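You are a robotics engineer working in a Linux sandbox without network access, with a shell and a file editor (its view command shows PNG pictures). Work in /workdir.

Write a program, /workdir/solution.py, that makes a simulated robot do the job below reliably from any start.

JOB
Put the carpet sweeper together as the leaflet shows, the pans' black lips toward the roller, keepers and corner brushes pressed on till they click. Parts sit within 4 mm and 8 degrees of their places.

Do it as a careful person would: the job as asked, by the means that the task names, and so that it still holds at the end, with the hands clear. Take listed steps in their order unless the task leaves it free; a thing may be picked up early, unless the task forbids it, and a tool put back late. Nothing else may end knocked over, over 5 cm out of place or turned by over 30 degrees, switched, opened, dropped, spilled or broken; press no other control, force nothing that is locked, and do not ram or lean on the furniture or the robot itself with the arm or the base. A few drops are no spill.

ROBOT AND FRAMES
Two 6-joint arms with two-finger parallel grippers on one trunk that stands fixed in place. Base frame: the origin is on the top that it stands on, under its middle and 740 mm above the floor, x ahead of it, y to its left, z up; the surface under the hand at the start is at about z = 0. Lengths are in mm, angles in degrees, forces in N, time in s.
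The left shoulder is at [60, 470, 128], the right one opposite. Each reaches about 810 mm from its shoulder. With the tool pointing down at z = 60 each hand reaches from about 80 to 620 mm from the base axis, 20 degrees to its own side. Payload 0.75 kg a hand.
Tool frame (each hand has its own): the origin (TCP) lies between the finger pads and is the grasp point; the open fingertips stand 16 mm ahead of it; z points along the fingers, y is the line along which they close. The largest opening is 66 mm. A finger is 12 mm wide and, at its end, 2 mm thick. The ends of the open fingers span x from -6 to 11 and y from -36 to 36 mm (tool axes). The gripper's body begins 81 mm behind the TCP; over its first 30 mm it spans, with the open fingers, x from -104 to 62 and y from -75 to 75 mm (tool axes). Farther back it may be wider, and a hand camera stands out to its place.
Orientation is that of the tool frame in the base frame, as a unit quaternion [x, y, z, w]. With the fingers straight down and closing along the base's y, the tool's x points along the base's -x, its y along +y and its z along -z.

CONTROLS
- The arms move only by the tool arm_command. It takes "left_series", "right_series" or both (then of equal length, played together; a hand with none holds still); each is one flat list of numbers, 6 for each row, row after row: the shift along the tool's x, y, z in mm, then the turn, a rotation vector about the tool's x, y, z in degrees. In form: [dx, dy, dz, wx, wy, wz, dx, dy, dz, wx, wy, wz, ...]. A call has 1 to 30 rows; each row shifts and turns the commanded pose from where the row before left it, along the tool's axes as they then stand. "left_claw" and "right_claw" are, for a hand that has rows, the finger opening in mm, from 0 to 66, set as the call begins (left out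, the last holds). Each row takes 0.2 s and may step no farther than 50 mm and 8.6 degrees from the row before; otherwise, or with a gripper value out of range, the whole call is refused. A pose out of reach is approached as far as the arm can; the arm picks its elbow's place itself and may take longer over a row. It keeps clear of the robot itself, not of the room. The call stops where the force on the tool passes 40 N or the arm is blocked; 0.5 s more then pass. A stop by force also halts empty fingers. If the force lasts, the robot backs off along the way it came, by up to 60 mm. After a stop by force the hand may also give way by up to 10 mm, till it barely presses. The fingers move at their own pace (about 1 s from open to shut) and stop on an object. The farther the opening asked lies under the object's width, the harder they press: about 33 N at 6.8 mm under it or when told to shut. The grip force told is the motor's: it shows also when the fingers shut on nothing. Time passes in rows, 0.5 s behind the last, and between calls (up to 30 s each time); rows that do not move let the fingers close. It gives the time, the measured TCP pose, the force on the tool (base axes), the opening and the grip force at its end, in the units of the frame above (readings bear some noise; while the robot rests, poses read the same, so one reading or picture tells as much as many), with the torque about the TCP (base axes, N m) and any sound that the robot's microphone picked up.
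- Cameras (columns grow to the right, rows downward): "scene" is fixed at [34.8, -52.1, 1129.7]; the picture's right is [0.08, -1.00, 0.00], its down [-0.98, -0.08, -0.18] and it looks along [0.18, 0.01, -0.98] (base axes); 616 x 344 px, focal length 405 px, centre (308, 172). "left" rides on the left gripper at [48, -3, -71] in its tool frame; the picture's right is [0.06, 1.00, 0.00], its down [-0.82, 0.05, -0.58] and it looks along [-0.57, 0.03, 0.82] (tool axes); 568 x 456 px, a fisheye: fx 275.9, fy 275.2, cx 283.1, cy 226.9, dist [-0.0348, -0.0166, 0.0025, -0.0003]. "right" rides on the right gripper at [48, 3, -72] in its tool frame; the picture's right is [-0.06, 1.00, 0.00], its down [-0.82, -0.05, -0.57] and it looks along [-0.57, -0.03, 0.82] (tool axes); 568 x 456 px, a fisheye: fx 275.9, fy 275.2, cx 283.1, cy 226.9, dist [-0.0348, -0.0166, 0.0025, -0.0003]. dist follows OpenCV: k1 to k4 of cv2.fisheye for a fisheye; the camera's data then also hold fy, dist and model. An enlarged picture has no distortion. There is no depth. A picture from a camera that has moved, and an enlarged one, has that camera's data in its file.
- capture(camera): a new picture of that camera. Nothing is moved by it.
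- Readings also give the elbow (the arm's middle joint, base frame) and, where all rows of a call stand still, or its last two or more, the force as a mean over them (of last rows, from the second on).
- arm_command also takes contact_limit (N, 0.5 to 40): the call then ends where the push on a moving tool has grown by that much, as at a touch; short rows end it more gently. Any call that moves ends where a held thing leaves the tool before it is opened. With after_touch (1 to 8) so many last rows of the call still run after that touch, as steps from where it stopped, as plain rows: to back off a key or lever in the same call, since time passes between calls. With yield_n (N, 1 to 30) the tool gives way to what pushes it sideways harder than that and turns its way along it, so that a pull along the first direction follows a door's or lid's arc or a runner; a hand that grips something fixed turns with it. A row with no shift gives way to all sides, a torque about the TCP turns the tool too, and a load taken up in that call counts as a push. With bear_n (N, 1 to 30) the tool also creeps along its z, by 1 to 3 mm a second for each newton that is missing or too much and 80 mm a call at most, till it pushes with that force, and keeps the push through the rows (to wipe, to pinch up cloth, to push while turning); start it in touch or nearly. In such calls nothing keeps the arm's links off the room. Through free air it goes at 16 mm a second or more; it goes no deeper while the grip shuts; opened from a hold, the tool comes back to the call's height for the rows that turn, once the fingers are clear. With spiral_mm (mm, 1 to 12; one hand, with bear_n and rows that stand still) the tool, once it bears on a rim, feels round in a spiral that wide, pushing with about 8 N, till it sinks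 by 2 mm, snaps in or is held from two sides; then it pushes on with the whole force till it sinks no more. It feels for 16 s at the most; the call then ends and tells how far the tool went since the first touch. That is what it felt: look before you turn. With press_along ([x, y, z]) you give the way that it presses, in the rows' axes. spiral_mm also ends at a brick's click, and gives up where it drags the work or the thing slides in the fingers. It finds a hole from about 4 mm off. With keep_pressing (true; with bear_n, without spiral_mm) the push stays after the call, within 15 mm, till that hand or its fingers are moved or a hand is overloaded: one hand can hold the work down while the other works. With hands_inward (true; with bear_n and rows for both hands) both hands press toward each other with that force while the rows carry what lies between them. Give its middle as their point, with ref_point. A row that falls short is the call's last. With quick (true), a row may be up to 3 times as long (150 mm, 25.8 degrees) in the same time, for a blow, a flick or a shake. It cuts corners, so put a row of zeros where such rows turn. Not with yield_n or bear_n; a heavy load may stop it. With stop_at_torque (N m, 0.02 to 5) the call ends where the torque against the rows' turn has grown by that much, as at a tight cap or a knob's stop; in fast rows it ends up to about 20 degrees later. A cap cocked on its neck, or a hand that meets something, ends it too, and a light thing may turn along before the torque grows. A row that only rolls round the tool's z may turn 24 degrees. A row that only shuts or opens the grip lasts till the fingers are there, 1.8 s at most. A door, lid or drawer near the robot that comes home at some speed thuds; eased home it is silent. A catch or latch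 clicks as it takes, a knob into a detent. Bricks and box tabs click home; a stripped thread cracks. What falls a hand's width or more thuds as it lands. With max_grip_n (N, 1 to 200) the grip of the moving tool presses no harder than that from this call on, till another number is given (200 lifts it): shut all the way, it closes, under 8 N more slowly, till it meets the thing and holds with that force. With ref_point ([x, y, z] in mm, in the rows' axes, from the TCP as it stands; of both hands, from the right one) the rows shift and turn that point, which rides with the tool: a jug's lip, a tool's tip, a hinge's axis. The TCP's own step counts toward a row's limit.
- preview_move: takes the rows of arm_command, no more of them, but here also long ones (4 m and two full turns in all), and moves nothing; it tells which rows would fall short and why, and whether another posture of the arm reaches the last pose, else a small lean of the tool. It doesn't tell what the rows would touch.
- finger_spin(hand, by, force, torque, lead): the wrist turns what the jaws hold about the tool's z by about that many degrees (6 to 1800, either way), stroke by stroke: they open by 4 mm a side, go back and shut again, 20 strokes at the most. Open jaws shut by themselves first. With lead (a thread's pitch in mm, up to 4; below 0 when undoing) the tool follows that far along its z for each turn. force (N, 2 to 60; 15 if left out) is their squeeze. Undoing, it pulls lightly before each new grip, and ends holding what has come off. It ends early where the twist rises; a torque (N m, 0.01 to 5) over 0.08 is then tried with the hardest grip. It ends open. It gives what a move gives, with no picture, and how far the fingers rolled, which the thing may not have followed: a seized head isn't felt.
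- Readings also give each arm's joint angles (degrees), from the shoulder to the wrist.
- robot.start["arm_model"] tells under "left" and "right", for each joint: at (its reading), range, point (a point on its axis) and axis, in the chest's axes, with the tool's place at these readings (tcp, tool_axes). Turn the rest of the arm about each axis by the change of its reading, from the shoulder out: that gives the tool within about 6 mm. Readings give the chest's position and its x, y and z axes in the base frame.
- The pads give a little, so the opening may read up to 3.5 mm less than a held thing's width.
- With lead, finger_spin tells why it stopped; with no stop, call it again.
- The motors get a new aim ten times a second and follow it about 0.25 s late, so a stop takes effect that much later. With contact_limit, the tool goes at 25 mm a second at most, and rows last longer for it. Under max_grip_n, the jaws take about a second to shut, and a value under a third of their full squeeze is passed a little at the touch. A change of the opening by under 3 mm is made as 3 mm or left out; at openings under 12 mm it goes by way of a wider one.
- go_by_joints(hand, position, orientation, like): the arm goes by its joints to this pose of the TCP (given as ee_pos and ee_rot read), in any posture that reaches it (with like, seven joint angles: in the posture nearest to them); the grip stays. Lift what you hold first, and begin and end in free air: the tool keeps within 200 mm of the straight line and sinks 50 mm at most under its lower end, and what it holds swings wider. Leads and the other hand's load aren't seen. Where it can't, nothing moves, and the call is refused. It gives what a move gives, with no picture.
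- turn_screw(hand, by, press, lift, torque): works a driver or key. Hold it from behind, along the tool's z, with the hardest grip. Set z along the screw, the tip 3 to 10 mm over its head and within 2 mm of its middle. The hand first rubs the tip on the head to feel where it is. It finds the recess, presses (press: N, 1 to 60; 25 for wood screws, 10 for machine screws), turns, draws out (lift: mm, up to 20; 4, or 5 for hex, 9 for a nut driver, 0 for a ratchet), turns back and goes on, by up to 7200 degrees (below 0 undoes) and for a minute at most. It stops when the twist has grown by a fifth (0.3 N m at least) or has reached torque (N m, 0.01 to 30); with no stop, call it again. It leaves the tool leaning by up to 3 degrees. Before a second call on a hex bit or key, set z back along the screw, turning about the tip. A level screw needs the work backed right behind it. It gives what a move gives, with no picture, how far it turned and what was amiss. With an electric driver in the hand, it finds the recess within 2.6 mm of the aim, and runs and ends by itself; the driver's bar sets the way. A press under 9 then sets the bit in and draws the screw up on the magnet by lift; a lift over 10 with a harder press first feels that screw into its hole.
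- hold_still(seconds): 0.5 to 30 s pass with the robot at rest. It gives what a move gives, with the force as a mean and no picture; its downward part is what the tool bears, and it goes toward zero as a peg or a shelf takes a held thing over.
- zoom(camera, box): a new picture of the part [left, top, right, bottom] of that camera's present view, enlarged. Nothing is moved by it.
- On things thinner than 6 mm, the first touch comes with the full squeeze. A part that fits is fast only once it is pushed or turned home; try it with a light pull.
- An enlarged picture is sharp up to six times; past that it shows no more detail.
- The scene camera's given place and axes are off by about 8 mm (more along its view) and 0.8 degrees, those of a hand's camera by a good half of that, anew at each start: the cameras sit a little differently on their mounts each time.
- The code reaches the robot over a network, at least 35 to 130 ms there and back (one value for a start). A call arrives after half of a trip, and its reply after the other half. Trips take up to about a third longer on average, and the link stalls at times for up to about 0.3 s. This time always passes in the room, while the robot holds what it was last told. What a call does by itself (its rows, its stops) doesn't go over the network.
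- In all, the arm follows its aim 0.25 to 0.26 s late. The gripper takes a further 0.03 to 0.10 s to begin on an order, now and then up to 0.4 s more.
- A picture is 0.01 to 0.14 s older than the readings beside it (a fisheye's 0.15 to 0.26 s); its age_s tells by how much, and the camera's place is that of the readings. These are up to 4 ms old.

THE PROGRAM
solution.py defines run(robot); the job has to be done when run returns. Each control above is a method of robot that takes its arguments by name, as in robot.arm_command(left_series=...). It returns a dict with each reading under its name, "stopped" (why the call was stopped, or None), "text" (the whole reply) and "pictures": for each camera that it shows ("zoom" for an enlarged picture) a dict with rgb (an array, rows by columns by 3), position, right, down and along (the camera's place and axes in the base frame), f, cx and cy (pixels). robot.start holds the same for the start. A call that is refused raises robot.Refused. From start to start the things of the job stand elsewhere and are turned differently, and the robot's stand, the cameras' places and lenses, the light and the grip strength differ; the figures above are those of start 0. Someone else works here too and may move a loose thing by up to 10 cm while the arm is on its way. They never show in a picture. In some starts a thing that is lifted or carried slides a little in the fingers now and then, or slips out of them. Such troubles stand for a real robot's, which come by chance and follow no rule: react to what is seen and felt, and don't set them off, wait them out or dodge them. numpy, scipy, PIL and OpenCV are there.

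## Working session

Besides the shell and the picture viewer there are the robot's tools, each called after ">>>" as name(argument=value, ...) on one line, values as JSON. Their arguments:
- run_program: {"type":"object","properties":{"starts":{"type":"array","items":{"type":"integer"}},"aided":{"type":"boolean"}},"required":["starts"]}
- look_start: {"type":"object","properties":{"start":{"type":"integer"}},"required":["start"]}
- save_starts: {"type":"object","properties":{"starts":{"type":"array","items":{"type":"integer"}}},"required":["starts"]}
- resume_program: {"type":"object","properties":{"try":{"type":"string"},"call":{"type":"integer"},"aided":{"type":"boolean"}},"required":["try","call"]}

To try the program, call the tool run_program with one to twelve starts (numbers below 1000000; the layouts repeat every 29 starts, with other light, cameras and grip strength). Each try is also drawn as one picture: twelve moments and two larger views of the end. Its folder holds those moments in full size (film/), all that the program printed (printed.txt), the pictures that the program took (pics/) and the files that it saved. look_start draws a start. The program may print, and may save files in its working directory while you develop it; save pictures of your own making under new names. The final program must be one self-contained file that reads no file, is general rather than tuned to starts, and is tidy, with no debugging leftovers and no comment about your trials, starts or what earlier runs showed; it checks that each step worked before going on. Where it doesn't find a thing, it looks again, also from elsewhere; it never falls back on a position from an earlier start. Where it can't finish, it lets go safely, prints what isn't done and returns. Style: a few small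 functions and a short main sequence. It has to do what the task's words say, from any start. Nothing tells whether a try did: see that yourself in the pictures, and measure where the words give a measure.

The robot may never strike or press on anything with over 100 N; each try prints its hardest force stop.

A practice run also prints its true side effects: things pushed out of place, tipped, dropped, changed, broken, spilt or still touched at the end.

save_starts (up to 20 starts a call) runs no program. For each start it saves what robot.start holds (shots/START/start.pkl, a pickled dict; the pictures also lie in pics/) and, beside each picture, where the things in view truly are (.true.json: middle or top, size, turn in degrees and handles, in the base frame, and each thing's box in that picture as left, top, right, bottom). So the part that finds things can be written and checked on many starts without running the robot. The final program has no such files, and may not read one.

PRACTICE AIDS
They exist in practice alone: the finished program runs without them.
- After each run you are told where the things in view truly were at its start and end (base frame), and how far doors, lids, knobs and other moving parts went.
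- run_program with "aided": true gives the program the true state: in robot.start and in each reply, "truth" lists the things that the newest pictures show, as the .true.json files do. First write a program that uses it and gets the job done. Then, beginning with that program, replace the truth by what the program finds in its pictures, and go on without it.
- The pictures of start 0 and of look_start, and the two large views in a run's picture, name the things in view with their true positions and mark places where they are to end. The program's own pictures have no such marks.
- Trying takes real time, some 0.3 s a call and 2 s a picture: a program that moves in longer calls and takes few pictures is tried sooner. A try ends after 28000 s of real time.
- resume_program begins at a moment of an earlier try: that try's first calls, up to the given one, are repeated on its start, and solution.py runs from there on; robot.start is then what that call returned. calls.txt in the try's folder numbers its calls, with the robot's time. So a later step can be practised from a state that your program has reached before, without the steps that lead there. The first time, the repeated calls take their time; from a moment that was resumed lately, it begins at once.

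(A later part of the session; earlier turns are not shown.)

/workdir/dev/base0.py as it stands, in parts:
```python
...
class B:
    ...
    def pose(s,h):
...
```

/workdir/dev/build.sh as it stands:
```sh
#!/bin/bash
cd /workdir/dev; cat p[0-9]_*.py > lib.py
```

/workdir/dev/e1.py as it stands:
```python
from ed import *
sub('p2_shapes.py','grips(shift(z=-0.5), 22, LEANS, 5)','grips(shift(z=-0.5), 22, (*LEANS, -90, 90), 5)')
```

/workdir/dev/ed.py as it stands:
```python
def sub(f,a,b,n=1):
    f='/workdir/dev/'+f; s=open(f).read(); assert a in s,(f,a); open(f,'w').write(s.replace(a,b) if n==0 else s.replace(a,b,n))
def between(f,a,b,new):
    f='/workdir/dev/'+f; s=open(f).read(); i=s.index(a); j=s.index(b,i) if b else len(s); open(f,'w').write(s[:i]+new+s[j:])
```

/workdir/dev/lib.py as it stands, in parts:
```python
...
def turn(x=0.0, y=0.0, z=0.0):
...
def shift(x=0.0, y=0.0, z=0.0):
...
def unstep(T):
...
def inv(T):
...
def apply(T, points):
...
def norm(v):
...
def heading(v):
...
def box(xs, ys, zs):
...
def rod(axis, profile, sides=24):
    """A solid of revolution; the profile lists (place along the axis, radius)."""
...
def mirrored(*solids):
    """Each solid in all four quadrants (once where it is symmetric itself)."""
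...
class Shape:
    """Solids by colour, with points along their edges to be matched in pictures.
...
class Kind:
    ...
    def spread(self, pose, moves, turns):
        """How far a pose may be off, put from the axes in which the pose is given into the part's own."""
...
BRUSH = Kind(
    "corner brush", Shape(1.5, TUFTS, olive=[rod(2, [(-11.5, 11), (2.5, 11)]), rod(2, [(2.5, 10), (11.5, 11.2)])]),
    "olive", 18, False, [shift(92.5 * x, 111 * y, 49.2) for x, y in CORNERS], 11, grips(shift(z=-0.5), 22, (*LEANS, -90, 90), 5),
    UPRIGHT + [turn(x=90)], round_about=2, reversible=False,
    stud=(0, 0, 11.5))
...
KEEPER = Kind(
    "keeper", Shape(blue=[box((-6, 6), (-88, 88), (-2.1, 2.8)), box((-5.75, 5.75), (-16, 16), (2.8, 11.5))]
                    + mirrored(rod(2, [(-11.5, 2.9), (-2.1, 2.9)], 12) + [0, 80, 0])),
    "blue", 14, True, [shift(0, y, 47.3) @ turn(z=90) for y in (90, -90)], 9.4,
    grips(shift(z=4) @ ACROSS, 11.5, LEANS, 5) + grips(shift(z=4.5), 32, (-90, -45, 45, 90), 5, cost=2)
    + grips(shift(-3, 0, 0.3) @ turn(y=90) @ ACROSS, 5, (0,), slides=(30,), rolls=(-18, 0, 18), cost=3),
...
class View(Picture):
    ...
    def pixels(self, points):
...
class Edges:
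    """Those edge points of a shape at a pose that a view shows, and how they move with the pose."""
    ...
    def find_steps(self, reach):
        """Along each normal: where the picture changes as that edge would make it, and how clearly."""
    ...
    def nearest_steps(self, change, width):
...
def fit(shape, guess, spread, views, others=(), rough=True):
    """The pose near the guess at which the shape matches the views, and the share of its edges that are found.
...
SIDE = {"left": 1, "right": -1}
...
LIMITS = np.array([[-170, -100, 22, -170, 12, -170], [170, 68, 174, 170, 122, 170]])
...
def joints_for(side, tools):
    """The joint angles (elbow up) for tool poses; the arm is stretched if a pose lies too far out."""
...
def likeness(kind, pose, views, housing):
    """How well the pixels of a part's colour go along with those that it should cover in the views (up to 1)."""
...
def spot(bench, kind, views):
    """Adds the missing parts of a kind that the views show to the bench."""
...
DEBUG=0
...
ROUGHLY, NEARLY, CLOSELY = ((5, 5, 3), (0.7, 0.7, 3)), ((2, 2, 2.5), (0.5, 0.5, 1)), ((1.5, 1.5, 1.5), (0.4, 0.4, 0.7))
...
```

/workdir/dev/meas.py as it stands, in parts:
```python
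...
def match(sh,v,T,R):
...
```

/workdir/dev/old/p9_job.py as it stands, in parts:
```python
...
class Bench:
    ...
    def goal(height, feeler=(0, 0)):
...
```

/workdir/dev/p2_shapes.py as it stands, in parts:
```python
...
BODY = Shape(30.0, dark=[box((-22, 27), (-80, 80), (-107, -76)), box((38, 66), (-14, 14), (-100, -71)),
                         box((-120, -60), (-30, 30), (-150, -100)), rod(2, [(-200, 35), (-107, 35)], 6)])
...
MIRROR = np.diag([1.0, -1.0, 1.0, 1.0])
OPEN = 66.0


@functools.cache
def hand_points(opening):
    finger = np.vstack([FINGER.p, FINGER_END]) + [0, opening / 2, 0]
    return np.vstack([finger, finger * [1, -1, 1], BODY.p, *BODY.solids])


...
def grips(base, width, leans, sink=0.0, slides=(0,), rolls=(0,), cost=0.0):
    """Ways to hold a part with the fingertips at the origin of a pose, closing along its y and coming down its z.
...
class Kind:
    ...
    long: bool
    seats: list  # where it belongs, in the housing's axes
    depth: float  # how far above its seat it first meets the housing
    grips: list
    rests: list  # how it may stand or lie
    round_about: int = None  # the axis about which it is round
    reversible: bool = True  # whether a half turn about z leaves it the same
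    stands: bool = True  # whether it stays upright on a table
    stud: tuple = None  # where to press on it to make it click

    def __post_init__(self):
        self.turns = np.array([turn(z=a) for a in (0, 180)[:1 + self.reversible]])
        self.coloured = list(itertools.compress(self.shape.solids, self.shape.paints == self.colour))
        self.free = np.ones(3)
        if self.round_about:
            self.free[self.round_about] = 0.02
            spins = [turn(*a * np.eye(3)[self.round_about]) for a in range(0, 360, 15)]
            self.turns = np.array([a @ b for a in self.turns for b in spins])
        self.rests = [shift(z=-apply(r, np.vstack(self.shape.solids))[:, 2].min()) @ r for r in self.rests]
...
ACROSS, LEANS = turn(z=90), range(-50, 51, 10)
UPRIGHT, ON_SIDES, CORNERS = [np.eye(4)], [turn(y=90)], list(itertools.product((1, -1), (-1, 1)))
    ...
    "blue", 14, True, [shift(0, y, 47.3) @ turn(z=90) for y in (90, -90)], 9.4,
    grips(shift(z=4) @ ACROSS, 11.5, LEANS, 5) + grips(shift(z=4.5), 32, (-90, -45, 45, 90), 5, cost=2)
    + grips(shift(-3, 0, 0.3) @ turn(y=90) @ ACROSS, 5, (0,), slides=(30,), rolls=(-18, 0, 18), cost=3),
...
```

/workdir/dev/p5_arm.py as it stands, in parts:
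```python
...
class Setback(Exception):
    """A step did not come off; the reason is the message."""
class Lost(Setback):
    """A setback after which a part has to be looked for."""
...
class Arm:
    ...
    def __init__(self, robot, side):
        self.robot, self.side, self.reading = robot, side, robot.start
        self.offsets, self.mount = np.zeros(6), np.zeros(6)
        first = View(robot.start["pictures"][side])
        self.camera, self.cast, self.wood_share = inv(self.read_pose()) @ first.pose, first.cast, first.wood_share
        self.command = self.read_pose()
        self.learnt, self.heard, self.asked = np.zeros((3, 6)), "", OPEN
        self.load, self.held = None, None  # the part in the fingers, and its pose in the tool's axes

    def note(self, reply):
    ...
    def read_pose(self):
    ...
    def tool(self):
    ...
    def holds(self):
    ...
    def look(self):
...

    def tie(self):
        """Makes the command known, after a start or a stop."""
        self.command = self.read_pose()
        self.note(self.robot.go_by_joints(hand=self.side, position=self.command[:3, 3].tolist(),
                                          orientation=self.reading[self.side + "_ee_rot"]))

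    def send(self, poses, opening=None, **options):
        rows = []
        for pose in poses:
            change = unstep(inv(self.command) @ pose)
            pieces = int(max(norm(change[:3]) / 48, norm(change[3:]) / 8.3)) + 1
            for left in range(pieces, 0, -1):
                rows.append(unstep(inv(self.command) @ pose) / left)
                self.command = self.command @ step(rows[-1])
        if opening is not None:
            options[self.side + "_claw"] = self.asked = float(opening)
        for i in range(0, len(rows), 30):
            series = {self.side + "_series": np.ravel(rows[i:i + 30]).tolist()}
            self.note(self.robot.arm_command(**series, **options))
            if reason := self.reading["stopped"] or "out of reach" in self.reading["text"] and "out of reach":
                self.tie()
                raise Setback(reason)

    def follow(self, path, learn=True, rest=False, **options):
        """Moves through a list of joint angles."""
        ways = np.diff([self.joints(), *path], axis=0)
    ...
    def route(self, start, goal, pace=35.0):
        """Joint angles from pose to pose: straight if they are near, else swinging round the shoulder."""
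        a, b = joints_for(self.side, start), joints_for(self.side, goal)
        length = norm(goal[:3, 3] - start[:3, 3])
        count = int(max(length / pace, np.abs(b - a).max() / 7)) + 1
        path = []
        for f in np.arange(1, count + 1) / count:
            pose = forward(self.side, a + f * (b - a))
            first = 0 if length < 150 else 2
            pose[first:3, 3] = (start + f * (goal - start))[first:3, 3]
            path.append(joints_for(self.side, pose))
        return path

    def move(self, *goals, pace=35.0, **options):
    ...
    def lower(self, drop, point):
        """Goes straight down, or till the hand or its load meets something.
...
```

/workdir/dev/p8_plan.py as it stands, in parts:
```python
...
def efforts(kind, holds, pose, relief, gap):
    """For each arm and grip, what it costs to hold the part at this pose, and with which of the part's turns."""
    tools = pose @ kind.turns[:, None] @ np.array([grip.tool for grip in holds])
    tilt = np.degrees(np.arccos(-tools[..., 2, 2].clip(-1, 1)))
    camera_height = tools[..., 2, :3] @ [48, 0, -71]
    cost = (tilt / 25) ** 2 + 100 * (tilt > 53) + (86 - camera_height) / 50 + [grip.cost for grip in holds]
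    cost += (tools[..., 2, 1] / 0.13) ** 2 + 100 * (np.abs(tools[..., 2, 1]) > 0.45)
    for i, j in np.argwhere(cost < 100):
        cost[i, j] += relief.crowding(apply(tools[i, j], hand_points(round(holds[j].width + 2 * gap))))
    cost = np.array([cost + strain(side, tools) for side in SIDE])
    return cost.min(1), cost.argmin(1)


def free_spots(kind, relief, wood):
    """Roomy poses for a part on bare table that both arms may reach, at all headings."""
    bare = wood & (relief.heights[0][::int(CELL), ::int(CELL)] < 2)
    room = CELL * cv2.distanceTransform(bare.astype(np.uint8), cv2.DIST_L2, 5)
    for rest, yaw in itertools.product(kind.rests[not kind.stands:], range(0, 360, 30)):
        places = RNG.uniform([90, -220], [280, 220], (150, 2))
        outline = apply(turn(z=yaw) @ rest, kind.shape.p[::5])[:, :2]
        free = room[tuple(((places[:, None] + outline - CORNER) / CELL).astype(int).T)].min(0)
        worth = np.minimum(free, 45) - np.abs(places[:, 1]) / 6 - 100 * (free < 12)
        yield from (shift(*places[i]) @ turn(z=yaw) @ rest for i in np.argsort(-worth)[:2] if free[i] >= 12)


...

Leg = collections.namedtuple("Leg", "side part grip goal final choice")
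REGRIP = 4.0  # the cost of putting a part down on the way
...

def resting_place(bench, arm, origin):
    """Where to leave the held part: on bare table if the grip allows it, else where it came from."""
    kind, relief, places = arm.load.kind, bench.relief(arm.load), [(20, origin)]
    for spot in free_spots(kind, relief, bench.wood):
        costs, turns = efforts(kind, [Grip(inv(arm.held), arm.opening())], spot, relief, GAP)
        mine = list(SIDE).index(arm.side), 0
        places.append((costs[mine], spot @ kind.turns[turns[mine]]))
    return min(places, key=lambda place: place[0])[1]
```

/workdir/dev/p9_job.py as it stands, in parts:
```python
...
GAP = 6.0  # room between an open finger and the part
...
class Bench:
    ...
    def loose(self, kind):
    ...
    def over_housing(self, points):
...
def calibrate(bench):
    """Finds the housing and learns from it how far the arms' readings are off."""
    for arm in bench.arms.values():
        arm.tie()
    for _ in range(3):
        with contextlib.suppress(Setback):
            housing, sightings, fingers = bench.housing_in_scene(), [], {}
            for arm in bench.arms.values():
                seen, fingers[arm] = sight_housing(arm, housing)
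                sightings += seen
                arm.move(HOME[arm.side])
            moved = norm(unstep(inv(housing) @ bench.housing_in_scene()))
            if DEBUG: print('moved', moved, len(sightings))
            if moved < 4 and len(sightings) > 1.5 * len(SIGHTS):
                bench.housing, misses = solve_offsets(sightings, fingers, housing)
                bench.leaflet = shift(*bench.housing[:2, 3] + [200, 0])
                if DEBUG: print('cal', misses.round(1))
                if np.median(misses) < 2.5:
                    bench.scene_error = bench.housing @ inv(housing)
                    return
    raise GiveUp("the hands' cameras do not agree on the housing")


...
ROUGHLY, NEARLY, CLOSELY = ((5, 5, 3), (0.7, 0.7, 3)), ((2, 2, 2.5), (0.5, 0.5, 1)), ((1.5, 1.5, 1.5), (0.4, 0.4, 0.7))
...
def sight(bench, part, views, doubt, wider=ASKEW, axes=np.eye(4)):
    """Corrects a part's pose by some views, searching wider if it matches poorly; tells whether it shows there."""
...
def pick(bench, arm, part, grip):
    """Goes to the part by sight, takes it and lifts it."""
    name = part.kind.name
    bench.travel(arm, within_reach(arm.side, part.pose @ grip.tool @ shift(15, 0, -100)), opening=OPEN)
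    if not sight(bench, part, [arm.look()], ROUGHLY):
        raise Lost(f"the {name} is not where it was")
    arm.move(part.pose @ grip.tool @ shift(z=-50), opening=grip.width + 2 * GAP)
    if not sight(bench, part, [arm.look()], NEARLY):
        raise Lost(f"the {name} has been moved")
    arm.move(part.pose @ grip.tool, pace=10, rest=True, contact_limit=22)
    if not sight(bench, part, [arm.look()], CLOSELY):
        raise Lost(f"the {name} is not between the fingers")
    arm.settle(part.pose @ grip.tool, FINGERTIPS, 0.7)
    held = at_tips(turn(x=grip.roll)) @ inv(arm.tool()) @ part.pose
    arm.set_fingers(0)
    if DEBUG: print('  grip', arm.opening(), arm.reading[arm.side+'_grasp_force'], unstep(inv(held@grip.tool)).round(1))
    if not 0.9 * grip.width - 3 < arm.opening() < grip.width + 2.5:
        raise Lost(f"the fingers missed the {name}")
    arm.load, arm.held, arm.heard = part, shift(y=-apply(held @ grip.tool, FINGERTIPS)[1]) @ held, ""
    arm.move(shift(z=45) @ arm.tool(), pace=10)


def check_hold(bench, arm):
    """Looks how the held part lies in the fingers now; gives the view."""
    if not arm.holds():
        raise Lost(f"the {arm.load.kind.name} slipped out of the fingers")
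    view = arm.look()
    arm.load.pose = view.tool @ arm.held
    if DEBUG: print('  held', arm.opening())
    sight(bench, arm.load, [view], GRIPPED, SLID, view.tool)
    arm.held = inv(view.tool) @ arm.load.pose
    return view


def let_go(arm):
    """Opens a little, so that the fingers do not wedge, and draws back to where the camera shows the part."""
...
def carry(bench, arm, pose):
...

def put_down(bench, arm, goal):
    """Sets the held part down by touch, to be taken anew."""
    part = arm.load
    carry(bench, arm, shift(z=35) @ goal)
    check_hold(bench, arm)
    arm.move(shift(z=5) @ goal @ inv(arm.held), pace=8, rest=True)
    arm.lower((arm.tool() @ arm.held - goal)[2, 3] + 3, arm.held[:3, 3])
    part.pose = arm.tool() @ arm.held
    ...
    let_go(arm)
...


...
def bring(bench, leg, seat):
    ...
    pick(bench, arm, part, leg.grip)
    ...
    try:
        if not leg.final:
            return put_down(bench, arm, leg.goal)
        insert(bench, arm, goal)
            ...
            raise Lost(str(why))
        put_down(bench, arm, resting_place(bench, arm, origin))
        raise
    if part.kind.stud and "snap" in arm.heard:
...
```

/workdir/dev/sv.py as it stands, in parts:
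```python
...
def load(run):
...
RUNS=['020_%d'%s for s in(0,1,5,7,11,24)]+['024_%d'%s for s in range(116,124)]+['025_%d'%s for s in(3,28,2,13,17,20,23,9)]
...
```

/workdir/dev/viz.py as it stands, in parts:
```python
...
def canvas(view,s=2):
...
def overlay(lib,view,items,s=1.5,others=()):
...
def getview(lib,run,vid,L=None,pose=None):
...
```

```bash
cd /workdir/dev; export OMP_NUM_THREADS=1 OPENBLAS_NUM_THREADS=1; mkdir -p bak/c5; cp p*.py bak/c5/; python - <<'E'
from ed import *
# shapes
sub('p2_shapes.py','''    return np.vstack([finger, finger * [1, -1, 1], BODY.p, *BODY.solids])
''','''    body = np.vstack([BODY.p, *BODY.solids])
    return np.vstack([finger, finger * [1, -1, 1], body, apply(STANDOFF, body)[:len(body) * withdrawn]])
''')
sub('p2_shapes.py','''def hand_points(opening):
''','''def hand_points(opening, withdrawn=False):
    """Points all over the hand; if asked, also those of its body at the stand-off."""
''')
sub('p2_shapes.py','''OPEN = 66.0
''','''OPEN = 66.0
STANDOFF = shift(15, 0, -100)  # from a grip back to where the hand looks at the part first
''')
sub('p2_shapes.py','''    stud: tuple = None  # where to press on it to make it click
''','''    stud: tuple = None  # where to press on it to make it click
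    tipped: np.ndarray = None  # from lying on its side to a pose out of which it falls there
''')
between('p2_shapes.py','''    grips(shift(z=4) @ ACROSS, 11.5''','KINDS =','''    grips(shift(z=4) @ ACROSS, 11.5, LEANS, 5) + grips(shift(z=4.5), 32, (-90, -45, 45, 90), 5, cost=6)
    + grips(shift(-3, 0, 0.3) @ turn(y=90) @ ACROSS, 5, (0,), slides=(30,), rolls=(-18, 0, 18), cost=3)
    + grips(shift(z=4.5) @ turn(y=180) @ ACROSS, 12, (-15, 0, 15), 5),
    UPRIGHT + ON_SIDES + [turn(y=180)], stud=(0, 0, 11.5), tipped=shift(6, 0, 11.5) @ turn(y=50) @ shift(-6, 0, -11.5))
''')
# arm
between('p5_arm.py','''    def tie(self):''','''    def send(''','''    def tie(self):
        """Makes the command known, after a start or a stop; where that is refused, it is done after the next move."""
        self.command, self.tied = self.read_pose(), False
        with contextlib.suppress(self.robot.Refused):
            self.note(self.robot.go_by_joints(hand=self.side, position=self.command[:3, 3].tolist(),
                                              orientation=self.reading[self.side + "_ee_rot"]))
            self.tied = True

''')
sub('p5_arm.py','''        self.command = self.read_pose()
        self.learnt''','''        self.command, self.tied = self.read_pose(), False
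        self.learnt''')
sub('p5_arm.py','''                raise Setback(reason)
''','''                raise Setback(reason)
        if not self.tied:
            self.tie()
''')
sub('p5_arm.py','''            path.append(joints_for(self.side, pose))
''','''            path.append(joints_for(self.side, pose).clip(*LIMITS))
''')
# plan
sub('p8_plan.py','''    cost += (tools[..., 2, 1] / 0.13) ** 2 + 100 * (np.abs(tools[..., 2, 1]) > 0.45)
''','''    cost += (tools[..., 2, 1] / 0.13) ** 2 + 100 * (np.abs(tools[..., 2, 1]) > 0.68)
''')
sub('p8_plan.py','hand_points(round(holds[j].width + 2 * gap))','hand_points(round(holds[j].width + 2 * gap), True)')
sub('p8_plan.py','kind.rests[not kind.stands:]','kind.rests[not kind.stands:2]')
between('p8_plan.py','Leg = collections','def resting_place','''Leg = collections.namedtuple("Leg", "side part grip goal landing final choice")
REGRIP = 4.0  # the cost of putting a part down on the way


def plan(bench, kind, seat, shunned):
    """The first leg of the easiest way to bring a loose part to a seat, by way of the table if need be."""
    def links(takes):
        return np.array([[take + put for put, _ in ends] for take, _ in takes])

    parts = [part for part in bench.loose(kind) if bench.over_housing(part.pose[:3, 3])] or bench.loose(kind)
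    starts = [efforts(kind, kind.grips, part.pose, bench.relief(part), GAP) for part in parts]
    starts = [(cost + shunned, turns) for cost, turns in starts]
    goals = [bench.housing @ kind.seats[seat]]
    ends = [efforts(kind, kind.grips, goals[0], bench.relief(*parts), GAP / 3)]
    lands = [0]  # for each goal, the one in which the part ends when it is let go there
    if links(starts).min() > REGRIP + 1:
        relief = bench.relief()
        goals += free_spots(kind, relief, bench.wood)
        sideways = [j for j, goal in enumerate(goals) if kind.tipped is not None and abs(goal[2, 2]) < 0.1]
        lands = [*range(len(goals)), *sideways]
        goals += [goals[j] @ kind.tipped for j in sideways]
        ends += [efforts(kind, kind.grips, goal, relief, GAP) for goal in goals[1:]]
    between = links(ends).min((2, 3))[lands] + REGRIP
    onward = np.r_[0, between[1:, 0]]
    onward = np.minimum(onward, (between + onward).min(1))
    total = links(starts) + onward[:, None, None]
    i, j, arm, g = np.unravel_index(total.argmin(), total.shape)
    if total.min() >= 100:
        raise Setback(f"there is no way to take hold of the {kind.name} where it lies")
    first, last = kind.turns[starts[i][1][arm, g]], kind.turns[ends[j][1][arm, g]]
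    if DEBUG: print(' plan', list(SIDE)[arm], g, 'cost', round(starts[i][0][arm,g],1), round(ends[j][0][arm,g],1), round(onward[j],1), 'to', unstep(goals[j]).round())
    grip, spin = kind.grips[g]._replace(tool=first @ kind.grips[g].tool), last @ inv(first)
    return Leg(list(SIDE)[arm], parts[i], grip, goals[j] @ spin, goals[lands[j]] @ spin, j == 0, (arm, g))


''')
# job
sub('p9_job.py','''    for arm in bench.arms.values():
        arm.tie()
    for _ in range(3):
        with contextlib.suppress(Setback):
            housing,''','''    for arm in bench.arms.values():
        arm.tie()
    for _ in range(3):
        with contextlib.suppress(Setback):
            housing,''')
sub('p9_job.py','part.pose @ grip.tool @ shift(15, 0, -100)','part.pose @ grip.tool @ STANDOFF')
between('p9_job.py','def put_down(','FEELERS','''def put_down(bench, arm, goal, landing):
    """Sets the held part down by touch, to be taken anew where it lands."""
    part = arm.load
    carry(bench, arm, shift(z=35) @ goal)
    check_hold(bench, arm)
    arm.move(shift(z=5) @ goal @ inv(arm.held), pace=8, rest=True)
    arm.lower((arm.tool() @ arm.held - goal)[2, 3] + 3, arm.held[:3, 3])
    part.pose = arm.tool() @ arm.held @ inv(goal) @ landing
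    if DEBUG: print('  down', unstep(inv(landing)@part.pose).round(1), arm.reading[arm.side+'_force'])
    let_go(arm)
    if not sight(bench, part, [arm.look()], ROUGHLY):
        raise Lost(f"the {part.kind.name} did not stay where it was put")


''')
sub('p9_job.py','''    arm.move(shift(z=45) @ arm.tool(), pace=10)


def check_hold''','''

def check_hold''')
sub('p9_job.py','"""Goes to the part by sight, takes it and lifts it."""','"""Goes to the part by sight and takes hold of it."""')
sub('p9_job.py','''        if not leg.final:
            return put_down(bench, arm, leg.goal)''','''        arm.move(shift(z=45) @ arm.tool(), pace=10)
        if not leg.final:
            return put_down(bench, arm, leg.goal, leg.landing)''')
sub('p9_job.py','''        put_down(bench, arm, resting_place(bench, arm, origin))
''','''        place = resting_place(bench, arm, origin)
        put_down(bench, arm, place, place)
''')
E
./build.sh
cat > t61.py <<'E'
# statistics of the looks in pick: share, likeness by kind
import glob,re,collections,numpy as np
D=collections.defaultdict(list)
for f in glob.glob('/workdir/runs/02[5-9]_*/out.txt')+glob.glob('/workdir/runs/03*/out.txt'):
    kind=None;k=0;on=False
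    for l in open(f):
        m=re.match(r'(roller|comb|pan|corner brush|wheel|keeper) \d \d',l)
        if m: kind=m[1]
        if l.startswith(' plan'): on=True;k=0;continue
        m=re.match(r'  part (\S+) (\S+) \[(.*)\]',l)
        if on and m: D[kind,k].append((float(m[1]),float(m[2]),f.split('/')[-2][:3]+'_'+f.split('/')[-2][9:])); k+=1; on=k<3 and float(m[1])>.65
        else: on=False
for k,v in sorted(D.items()):
    a=np.array([x[:2] for x in v]); print(k,len(v),'share',np.percentile(a[:,0],[10,50]).round(2),'like',np.percentile(a[:,1],[10,50]).round(2),sorted(v)[:4])
E
python t61.py
```

```text
('comb', 0) 40 share [0.99 0.99] like [0.9  0.92] [(0.87, 0.5, '025_3'), (0.9, 0.55, '025_3'), (0.95, 0.9, '027_2'), (0.99, 0.86, '025_9')]
('comb', 1) 40 share [0.99 0.99] like [0.89 0.91] [(0.88, 0.51, '025_3'), (0.89, 0.57, '025_3'), (0.96, 0.92, '027_2'), (0.99, 0.88, '025_9')]
('comb', 2) 40 share [0.91 0.97] like [0.87 0.92] [(0.8, 0.88, '027_2'), (0.81, 0.43, '025_3'), (0.81, 0.61, '025_3'), (0.86, 0.86, '025_23')]
('corner brush', 0) 94 share [0.84 0.94] like [0.8  0.86] [(0.51, 0.73, '025_2'), (0.55, 0.52, '027_53'), (0.56, 0.54, '027_9'), (0.76, 0.86, '027_69')]
('corner brush', 1) 91 share [0.86 0.94] like [0.78 0.86] [(0.74, 0.75, '025_2'), (0.82, 0.67, '025_2'), (0.83, 0.63, '025_2'), (0.84, 0.77, '025_2')]
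('corner brush', 2) 87 share [0.82 0.91] like [0.71 0.83] [(0.5, 0.38, '025_17'), (0.52, 0.37, '025_17'), (0.56, 0.68, '025_2'), (0.68, 0.68, '025_2')]
('keeper', 0) 31 share [0.71 0.95] like [0.75 0.85] [(0.09, 0.15, '027_2'), (0.61, 0.77, '027_9'), (0.65, 0.76, '027_9'), (0.71, 0.77, '027_9')]
('keeper', 1) 28 share [0.86 0.96] like [0.79 0.89] [(0.72, 0.79, '027_9'), (0.82, 0.68, '027_3'), (0.82, 0.72, '027_28'), (0.88, 0.95, '027_69')]
('keeper', 2) 28 share [0.74 0.94] like [0.57 0.85] [(0.54, 0.68, '027_9'), (0.72, 0.7, '027_2'), (0.73, 0.59, '027_28'), (0.75, 0.52, '027_3')]
('pan', 0) 51 share [0.87 0.96] like [0.76 0.85] [(0.79, 0.84, '027_53'), (0.81, 0.82, '027_53'), (0.81, 0.9, '025_2'), (0.85, 0.78, '027_69')]
('pan', 1) 51 share [0.85 0.96] like [0.65 0.76] [(0.09, -0.14, '025_2'), (0.14, -0.25, '025_17'), (0.16, 0.01, '025_9'), (0.66, 0.66, '027_28')]
('pan', 2) 48 share [0.79 0.88] like [0.41 0.5 ] [(0.48, 0.32, '027_28'), (0.73, 0.49, '027_69'), (0.74, 0.49, '025_13'), (0.76, 0.42, '027_53')]
('roller', 0) 25 share [0.76 0.86] like [0.46 0.63] [(0.43, -0.17, '025_3'), (0.44, 0.33, '025_3'), (0.76, 0.63, '025_3'), (0.77, 0.63, '027_53')]
('roller', 1) 23 share [0.71 0.78] like [0.48 0.55] [(0.58, 0.43, '025_3'), (0.71, 0.57, '025_3'), (0.71, 0.68, '025_3'), (0.72, 0.51, '027_53')]
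('roller', 2) 22 share [0.62 0.69] like [0.49 0.57] [(0.52, 0.59, '025_3'), (0.59, 0.48, '027_53'), (0.62, 0.52, '025_2'), (0.63, 0.49, '025_9')]
('wheel', 0) 90 share [0.62 0.7 ] like [0.71 0.76] [(0.39, 0.63, '025_3'), (0.47, 0.68, '025_3'), (0.5, 0.74, '025_3'), (0.53, 0.67, '025_3')]
('wheel', 1) 72 share [0.66 0.72] like [0.73 0.78] [(0.63, 0.78, '027_28'), (0.64, 0.75, '025_13'), (0.64, 0.75, '025_3'), (0.65, 0.76, '025_28')]
('wheel', 2) 65 share [0.68 0.75] like [0.66 0.77] [(0.64, 0.73, '025_13'), (0.64, 0.76, '025_23'), (0.64, 0.77, '025_3'), (0.68, 0.71, '025_9')]
```

```bash
cd /workdir/dev; export OMP_NUM_THREADS=1 OPENBLAS_NUM_THREADS=1; cat > t62.py <<'E'
from sv import *
import io,contextlib,re
for r in sys.argv[1:] or RUNS+['027_%d'%s for s in(2,3,9,28,53,63,65,69)]:
    try: b,views,T=load(r)
    except Exception as e: print(r,'load',type(e).__name__); continue
    S=[]; rec=lib.recognise
    def myrec(bench,kind,poses,views):
        rs=[rec(bench,kind,[p],views) for p in poses]; S.append(rs); return max(rs,key=lambda x:x[0])
    lib.recognise=myrec; spot(b,KEEPER,views); lib.recognise=rec
    o=r
    for rs in S:
        best=max(rs,key=lambda x:x[0]); t=min([t for t in T if t['kind'] is KEEPER],key=lambda t:norm(t['at']-best[1][:3,3]))
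        o+=f" | true {t['tilt']} got {np.degrees(np.arccos(best[1][2,2])):.0f} d {norm(t['at']-best[1][:3,3]):.0f} "+' '.join(f'{x[0]:.2f}'[1:] for x in rs)
    print(o,flush=True)
E
python t62.py
```

```text
020_0 | true 0 got 0 d 4 .73 .13 .07 .58 .58 | true 1 got 1 d 5 .74 .22 .23 .53 .53
020_1 | true 1 got 1 d 2 .72 .30 .11 .53 .52 | true 0 got 0 d 4 .69 .14 .09 .52 .54
020_5 | true 8 got 2 d 3 .63 .16 .17 .46 .46 | true 0 got 2 d 3 .70 .10 .18 .45 .45
020_7 | true 1 got 1 d 3 .86 .19 .25 .57 .57 | true 0 got 0 d 2 .73 .20 .26 .49 .49
020_11 | true 0 got 0 d 2 .87 .23 .23 .61 .61 | true 0 got 0 d 3 .74 .13 .05 .59 .59
020_24 | true 3 got 1 d 4 .73 .17 .17 .50 .48 | true 0 got 0 d 2 .89 .22 .21 .61 .60
024_116 | true 1 got 1 d 6 .61 .18 .25 .44 .43 | true 0 got 0 d 5 .74 .16 .12 .56 .56
024_117 | true 1 got 1 d 2 .67 .17 .11 .48 .49 | true 0 got 0 d 4 .71 .15 .10 .54 .54
024_118 | true 0 got 1 d 6 .80 .19 .09 .60 .61 | true 1 got 0 d 4 .77 .19 .16 .58 .57
024_119 | true 1 got 0 d 2 .65 .24 .18 .44 .44 | true 90 got 90 d 1 .16 .12 .67 .16 .16
024_120 | true 0 got 0 d 3 .67 .07 .16 .55 .55 | true 72 got 90 d 4 .39 .33 .53 .32 .31
024_121 | true 0 got 0 d 4 .83 .15 .20 .53 .51 | true 8 got 1 d 3 .74 .20 .20 .55 .54
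024_122 | true 0 got 1 d 3 .88 .21 .19 .55 .55 | true 0 got 1 d 3 .75 .13 .13 .57 .56
024_123 | true 1 got 1 d 3 .82 .19 .25 .58 .57 | true 0 got 0 d 2 .72 .19 .24 .46 .50
025_3 | true 1 got 0 d 2 .84 .18 .14 .62 .62 | true 90 got 90 d 2 .07 .16 .68 .16 .17
025_28 | true 0 got 1 d 3 .67 .18 .26 .50 .49 | true 90 got 91 d 3 .28 .66 .36 .20 .21
025_2 | true 0 got 1 d 5 .77 .21 .11 .59 .60 | true 1 got 1 d 2 .74 .18 .16 .57 .57
025_13 | true 0 got 0 d 4 .72 .05 .12 .54 .54 | true 0 got 0 d 3 .40 .25 .30 .36 .39
025_17 | true 0 got 1 d 1 .64 .20 .09 .45 .46 | true 0 got 0 d 4 .62 .15 .23 .52 .53
025_20 | true 0 got 1 d 3 .91 .08 .15 .59 .63 | true 2 got 0 d 2 .77 .08 .21 .65 .65
025_23 | true 0 got 0 d 2 .86 .25 .20 .56 .56 | true 0 got 0 d 2 .70 .14 .05 .49 .50
025_9 | true 2 got 0 d 3 .79 .25 .17 .57 .57 | true 178 got 179 d 3 .66 .19 .25 .69 .70
027_2 | true 0 got 1 d 5 .77 .21 .11 .57 .60 | true 1 got 1 d 2 .75 .16 .16 .58 .58
027_3 | true 1 got 1 d 3 .76 .24 .20 .53 .52 | true 90 got 90 d 2 .24 .16 .68 .21 .19
027_9 | true 2 got 0 d 3 .77 .25 .16 .56 .56 | true 178 got 179 d 3 .65 .20 .26 .71 .71
027_28 | true 0 got 0 d 3 .89 .12 .25 .57 .58 | true 90 got 91 d 3 .26 .62 .36 .22 .22
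027_53 | true 3 got 1 d 3 .71 .18 .17 .54 .54 | true 0 got 1 d 4 .91 .14 .19 .68 .68
027_63 | true 8 got 1 d 3 .72 .17 .25 .55 .56 | true 0 got 1 d 4 .87 .25 .23 .56 .56
027_65 | true 1 got 0 d 2 .81 .14 .18 .64 .64 | true 0 got 1 d 1 .78 .18 .24 .54 .54
027_69 | true 0 got 0 d 4 .72 .15 .05 .56 .56 | true 0 got 0 d 3 .86 .25 .24 .58 .59
```

```bash
cd /workdir/dev; export OMP_NUM_THREADS=1 OPENBLAS_NUM_THREADS=1; cat > t63.py <<'E'
import lib,glob,pickle,sys,re
from lib import *
from viz import *
K={'keeper':KEEPER,'corner brush':BRUSH}[sys.argv[1]]
for run in sorted(glob.glob('/workdir/runs/027_*'))[:int(sys.argv[2])]:
    L=pickle.load(open(run+'/log.pkl','rb')); o=run[-7:]
    for n in [int(m[1]) for m in re.finditer(rf'^{K.name} \d (\d+)\n plan',open(run+'/out.txt').read(),re.M)]:
        fs=[f for f in L['fits'] if f['n']>n and f['shape'] in('KEEPER','BRUSH')][:2]; o+=' |'
        for f in fs:
            v=getview(lib,run,f['views'][0][0],L); r=[]
            for flip in(0,180):
                g=f['pose']@turn(y=flip); p,s=fit(K.shape,g,K.spread(g,*ROUGHLY),[v]); r.append((s,likeness(K,p,[v],L['H'])))
            o+=' %.0f/%.0f %.0f/%.0f;'%tuple(100*np.array(r).T.ravel())
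    print(o,flush=True)
E
python t63.py keeper 8; python t63.py "corner brush" 3
```

```text
_start2 | 97/69 86/87; 95/76 87/86; | 77/52 84/77; 84/64 88/82; | 8/9 15/16; 49/40 21/18; | | | | | | | | | | | | | | | | | |
start28 | 95/64 92/93; 96/64 93/92; | 86/66 78/50; 83/67 73/48; | 95/61 76/68; 96/67 81/77;
_start3 | 98/68 89/91; 97/69 90/91; | 85/68 73/46; 81/69 68/43; | 95/65 74/68; 95/69 79/73;
start53 | 98/68 93/92; 98/79 94/93; | 98/69 91/91; 97/75 93/92; | 98/69 88/89; 98/78 92/92;
start63 | 98/73 94/93; 93/70 93/90; | 95/67 91/90; 90/63 89/90; | 100/72 84/85; 98/71 85/84;
start65 | 98/72 88/90; 98/78 91/91; | 97/66 92/83; 93/67 93/87;
start69 | 87/58 93/85; 88/62 95/88; | 98/75 85/85; 98/69 88/88; | 98/75 87/87; 98/68 88/91;
_start9 | 95/70 90/91; 98/78 89/89; | 71/84 78/83; 71/84 79/84; | 92/77 82/79; 89/75 76/78; | 60/73 77/83; 61/74 77/84; | 93/78 80/80; 93/81 83/80; | 65/79 76/81; 65/73 76/83; |
_start2 | 97/98 86/80; 100/98 82/85; | 94/65 87/89; 94/84 86/64; | 96/94 92/93; 96/100 91/91; | 99/96 82/84; 99/96 80/82; | 100/98 90/90; 98/100 84/86;
start28 | 98/90 91/87; 92/98 91/92; | 94/85 90/90; 87/82 87/90; | 95/77 92/94; 93/81 86/89; | 94/85 91/92; 97/82 90/90; | 98/84 89/88; 86/75 89/87;
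_start3 | 99/82 93/75; 97/98 90/89; | 97/81 92/93; 91/73 89/90; | 98/100 94/90; 95/88 90/89; | 98/96 89/83; 95/95 85/87; | 100/100 92/88; 98/100 89/90;
```

```bash
cd /workdir/dev; export OMP_NUM_THREADS=1 OPENBLAS_NUM_THREADS=1; sed -i 's/rod(2, \[(-11.5, 2.9), (-2.1, 2.9)\], 12)/rod(2, [(-11.5, 2.9), (-2.1, 2.9)], 16)/' p2_shapes.py; ./build.sh; cat > t64.py <<'E'
import lib,glob,pickle,sys,re
from lib import *
from viz import *
run='/workdir/runs/027_start9'; L=pickle.load(open(run+'/log.pkl','rb')); ims=[]
for n in (654,663,665,681):
    f=[f for f in L['fits'] if f['n']==n and f['shape']=='KEEPER'][0]; v=getview(lib,run,f['views'][0][0],L); K=KEEPER
    g=f['pose']@turn(y=180); p,s=fit(K.shape,g,K.spread(g,*ROUGHLY),[v]); print(n,s,f['share'],unstep(p).round(1))
    px=v.pixels(apply(p,[[0,80,-5],[0,-80,-5],[0,0,0]])); S=6
    a=canvas(v,S); b=overlay(lib,v,[(K.shape,p)],S)
    for c in px:
        c=c.clip([22,22],[540,430]); x,y=(c*S).astype(int)
        ims+= [np.vstack([a[y-100:y+100,x-130:x+130],b[y-100:y+100,x-130:x+130]])]
cv2.imwrite('/workdir/out/a.png',np.vstack([np.hstack(ims[:6]),np.hstack(ims[6:])]))
E
python t64.py
```

```text
654 0.8672566371681416 0.7171717171717171 [ 172.8  327.9   11.8 -177.3   21.2   -0.9]
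663 0.8143712574850299 0.9224806201550387 [ 169.7  324.2    0.6 -174.9   20.5   26. ]
665 0.875 0.9 [ 170.3  325.3    2.2 -174.9   20.3   25.7]Traceback (most recent call last):
  File "/workdir/dev/t64.py", line 6, in <module>
    f=[f for f in L['fits'] if f['n']==n and f['shape']=='KEEPER'][0]; v=getview(lib,run,f['views'][0][0],L); K=KEEPER
      ~~~~~~~~~~~~~~~~~~~~~~~~~~~~~~~~~~~~~~~~~~~~~~~~~~~~~~~~~~~~^^^
IndexError: list index out of range
```

View /workdir/out/a.png

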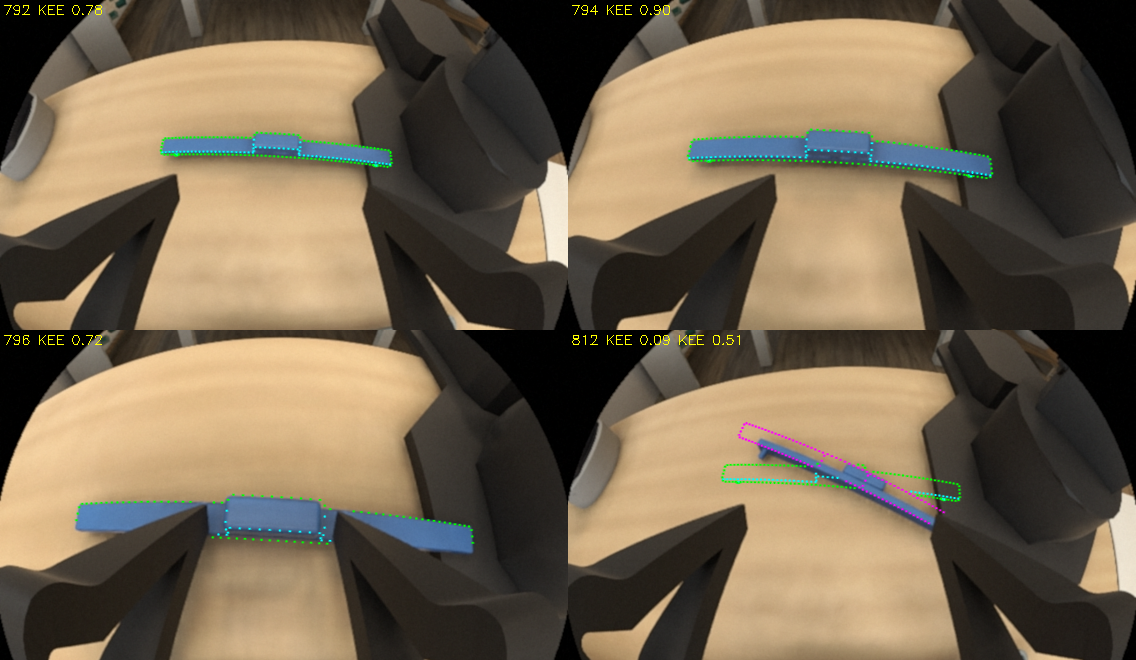

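```bash
cd /workdir/dev; export OMP_NUM_THREADS=1 OPENBLAS_NUM_THREADS=1; cat > t64.py <<'E'
import lib,glob,pickle,sys,re
from lib import *
from viz import *
run='/workdir/runs/027_start9'; L=pickle.load(open(run+'/log.pkl','rb')); ims=[]
for n in (654,663,665,682,693,695,718):
  for f in [f for f in L['fits'] if n<=f['n']<=n+1 and f['shape']=='KEEPER'][:1]:
    v=getview(lib,run,f['views'][0][0],L); K=KEEPER; P=f['pose']; r=[]
    for flip in (0,180):
        g=shift(*P[:2,3],11.5)@turn(z=heading(P[:2,1])-90)@turn(y=flip); p,s=fit(K.shape,g,K.spread(g,*ROUGHLY),[v]); r+=[s,likeness(K,p,[v],L['H'])]
    print(n,np.round(r,2),p[:3,3].round(1))
    px=v.pixels(apply(p,[[0,80,-5],[0,-80,-5],[0,0,0]])); S=6
    a=canvas(v,S); b=overlay(lib,v,[(K.shape,p)],S)
    for c in px:
        c=c.clip([22,22],[540,430]); x,y=(c*S).astype(int)
        ims+= [np.vstack([a[y-100:y+100,x-130:x+130],b[y-100:y+100,x-130:x+130]])]
cv2.imwrite('/workdir/out/a.png',np.vstack([np.hstack(ims[:6]),np.hstack(ims[6:12])]))
E
python t64.py
```

```text
654 [0.71 0.79 0.82 0.83] [170.9 327.2   8.1]
663 [0.68 0.82 0.83 0.84] [173.9 328.7   9.8]
665 [0.6  0.78 0.8  0.87] [173.5 328.9   8.4]
682 [0.6  0.76 0.76 0.81] [ 87.4 -54.   10.4]
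693 [0.58 0.79 0.8  0.81] [ 86.1 -49.5  10.5]
695 [0.54 0.75 0.72 0.81] [ 88.2 -47.    8.4]
```

View /workdir/out/a.png

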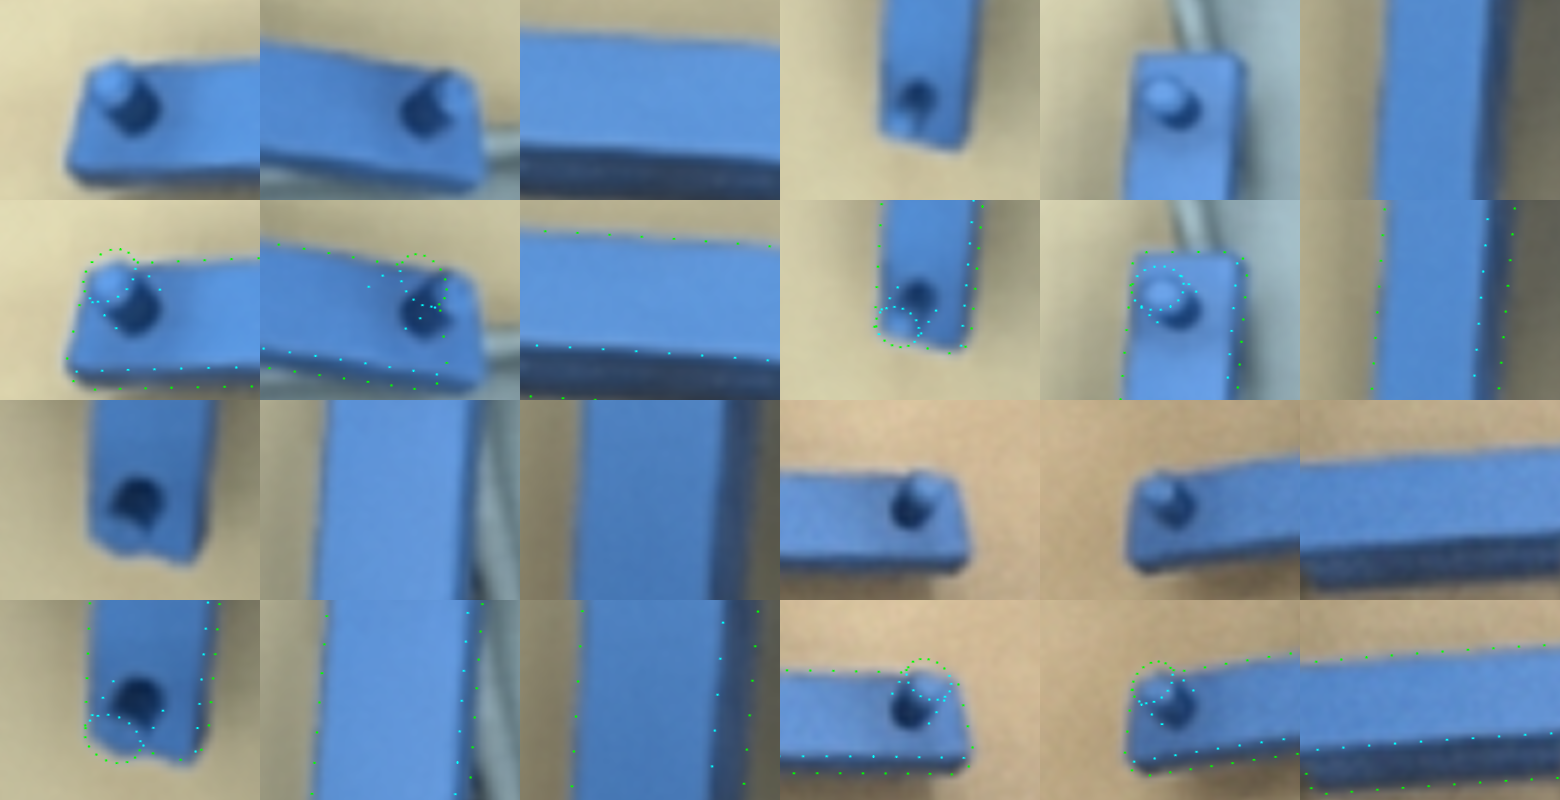

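```bash
cd /workdir/dev; export OMP_NUM_THREADS=1 OPENBLAS_NUM_THREADS=1; cat > t65.py <<'E'
import lib,glob,pickle,sys,re
from lib import *
from viz import *
D=[]
def add(r,ns,flip):
    run='/workdir/runs/027_start%d'%r; L=pickle.load(open(run+'/log.pkl','rb'))
    for n in ns:
        for f in [f for f in L['fits'] if n<=f['n']<=n+1 and f['shape']=='KEEPER'][:1]:
            v=getview(lib,run,f['views'][0][0],L); P=f['pose']
            if flip: P=shift(*P[:2,3],10.5)@turn(z=heading(P[:2,1])-90)@turn(y=180)
            for _ in range(2): P,s=fit(KEEPER.shape,P,KEEPER.spread(P,(4,4,3),(1,1,2)),[v])
            D.append((P,v,flip))
add(9,(652,654,663,665,680,682,693,695),1)
for r in (3,28,53):
    run='/workdir/runs/027_start%d'%r
    ns=[int(m[1]) for m in re.finditer(r'^keeper \d (\d+)\n plan',open(run+'/out.txt').read(),re.M)]
    L=pickle.load(open(run+'/log.pkl','rb'))
    add(r,[f['n'] for n in ns for f in [f for f in L['fits'] if f['n']>n and f['shape']=='KEEPER'][:2]],0)
def mk(z0,z1,r0,r1,w,l,bw,tip):
    return Shape(blue=[box((-w, w), (-l, l), (z0, z1)), box((-bw, bw), (-16, 16), (z1, 11.5))]+ mirrored(rod(2, [(tip, r1), (z0, r0)], 16) + [0, 80, 0]))
fl=np.array([d[2] for d in D],bool)
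def ev(x):
    sh=mk(*x); s=[]
    for P,v,_ in D:
        p,_=fit(sh,P,KEEPER.spread(P,*CLOSELY),[v],rough=False); e=Edges(sh,p,v,[]); e.find_steps(3); s.append(e.nearest_steps(np.zeros(6),0.8)[1].mean())
    s=np.array(s); return s[fl].mean(),s[~fl].mean()
x=[-2.1,2.8,2.9,2.9,6,88,5.75,-11.5]
print(len(D),ev(x))
for i,vals in ((3,(1.6,2,2.4)),(2,(2,2.4,2.8)),(0,(-2.5,-2,-1.5,-1)),(1,(2,2.5,3)),(4,(5.7,6,6.3)),(5,(87,88,89)),(6,(5.5,5.75,6)),(7,(-11.5,-10.5))):
    rs=[]
    for v in vals: x[i]=v; rs.append(ev(x))
    x[i]=vals[int(np.argmax(np.sum(rs,1)))]; print(i,vals,np.round(rs,3).tolist(),flush=True)
print(x)
E
python t65.py
```

```text
25 (np.float64(0.5181747681368398), np.float64(0.5397102568042886))
3 (1.6, 2, 2.4) [[0.517, 0.545], [0.519, 0.544], [0.52, 0.542]]
2 (2, 2.4, 2.8) [[0.519, 0.543], [0.519, 0.543], [0.52, 0.544]]
0 (-2.5, -2, -1.5, -1) [[0.521, 0.557], [0.52, 0.54], [0.515, 0.516], [0.504, 0.496]]
1 (2, 2.5, 3) [[0.522, 0.533], [0.522, 0.552], [0.519, 0.557]]
4 (5.7, 6, 6.3) [[0.515, 0.568], [0.519, 0.557], [0.414, 0.478]]
5 (87, 88, 89) [[0.503, 0.565], [0.514, 0.568], [0.518, 0.558]]
6 (5.5, 5.75, 6) [[0.514, 0.561], [0.515, 0.568], [0.487, 0.553]]
7 (-11.5, -10.5) [[0.514, 0.568], [0.523, 0.578]]
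[-2.5, 3, 2.8, 2, 5.7, 88, 5.75, -10.5]
```

```bash
cd /workdir/runs; for d in 02[0-7]_*; do s=$(grep -h "trying again" $d/out.txt 2>/dev/null | cut -c1-70 | sed 's/; trying.*//' | sort | uniq -c | tr -s ' ' | tr '\n' '|'); n=$(wc -l < $d/calls.txt); echo "$d $n $(grep -c 'HEARD.*thud' $d/out.txt) $s"; done | cut -c1-330
```

```text
020_start0 454 0 
020_start1 670 0 
020_start11 1260 0 
020_start24 699 0 
020_start5 674 0 
020_start7 438 0 
021_start1 639 0 
022_start0 702  
023_start0 802  
024_start116 73 0 
024_start117 73 0 
024_start118 73 0 
024_start119 73 0 
024_start120 73 0 
024_start121 73 0 
024_start122 73 0 
024_start123 73 0 
025_start13 585 0 
025_start17 708 0  4 corner brush: stopped in row 3 (right hand): the force on the tool pas| 3 corner brush: stopped in row 4 (right hand): the force on the tool pas| 2 corner brush: stopped in row 5 (right hand): the force on the tool pas| 1 corner brush: stopped in row 6 (right hand): the force on the tool pas| 1 corner brush:
025_start2 2329 1  2 corner brush: out of reach| 1 corner brush: stopped in row 27 (left hand): the held thing left the t| 1 corner brush: stopped in row 30 (left hand): the held thing left the t| 1 corner brush: the corner brush does not click| 1 corner brush: the corner brush does not lie well in its place| 1 corner brush: the
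025_start20 747 0  4 corner brush: the corner brush does not click|
025_start23 660 0 
025_start28 692 0 
025_start3 1020 1  1 roller: stopped in row 17 (left hand): the force on the tool passed it| 1 roller: stopped in row 6 (left hand): the force on the tool passed its| 1 roller: the roller does not lie well in its place| 2 roller: the roller is not where it was| 1 wheel: stopped in row 17 (left hand): the held thing left the tool
025_start9 1230 0  1 comb: the comb does not go into its place| 1 comb: the comb does not lie well in its place| 4 corner brush: the corner brush does not click| 1 pan: the pan has been moved|
026_start17 705 0  1 corner brush: the corner brush does not go into its place| 2 corner brush: the corner brush does not lie well in its place| 1 roller: the roller does not lie well in its place|
027_start2 855 0  2 comb: the comb does not go into its place| 18 keeper: out of reach| 1 keeper: stopped in row 5 (left hand): the held thing left the tool; th| 1 keeper: stopped in row 6 (left hand): the force on the tool passed its|
027_start28 748 0  1 pan: the pan is not between the fingers|
027_start3 619 0 
027_start53 714 0  1 corner brush: the corner brush has been moved| 1 pan: the pan does not go into its place|
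027_start63 655 0  1 pan: out of reach|
027_start65 747 0  1 comb: the comb does not go into its place|
027_start69 564 0 
027_start9 731 0  1 comb: the comb does not go into its place| 1 corner brush: the corner brush is not between the fingers| 1 keeper: stopped in row 4 (left hand): the force on the tool passed its| 1 keeper: stopped in row 4 (right hand): the force on the tool passed it| 1 keeper: stopped in row 5 (right hand): the force on the grep: 022_start0/out.txt: No such file or directory
grep: 023_start0/out.txt: No such file or directory
```

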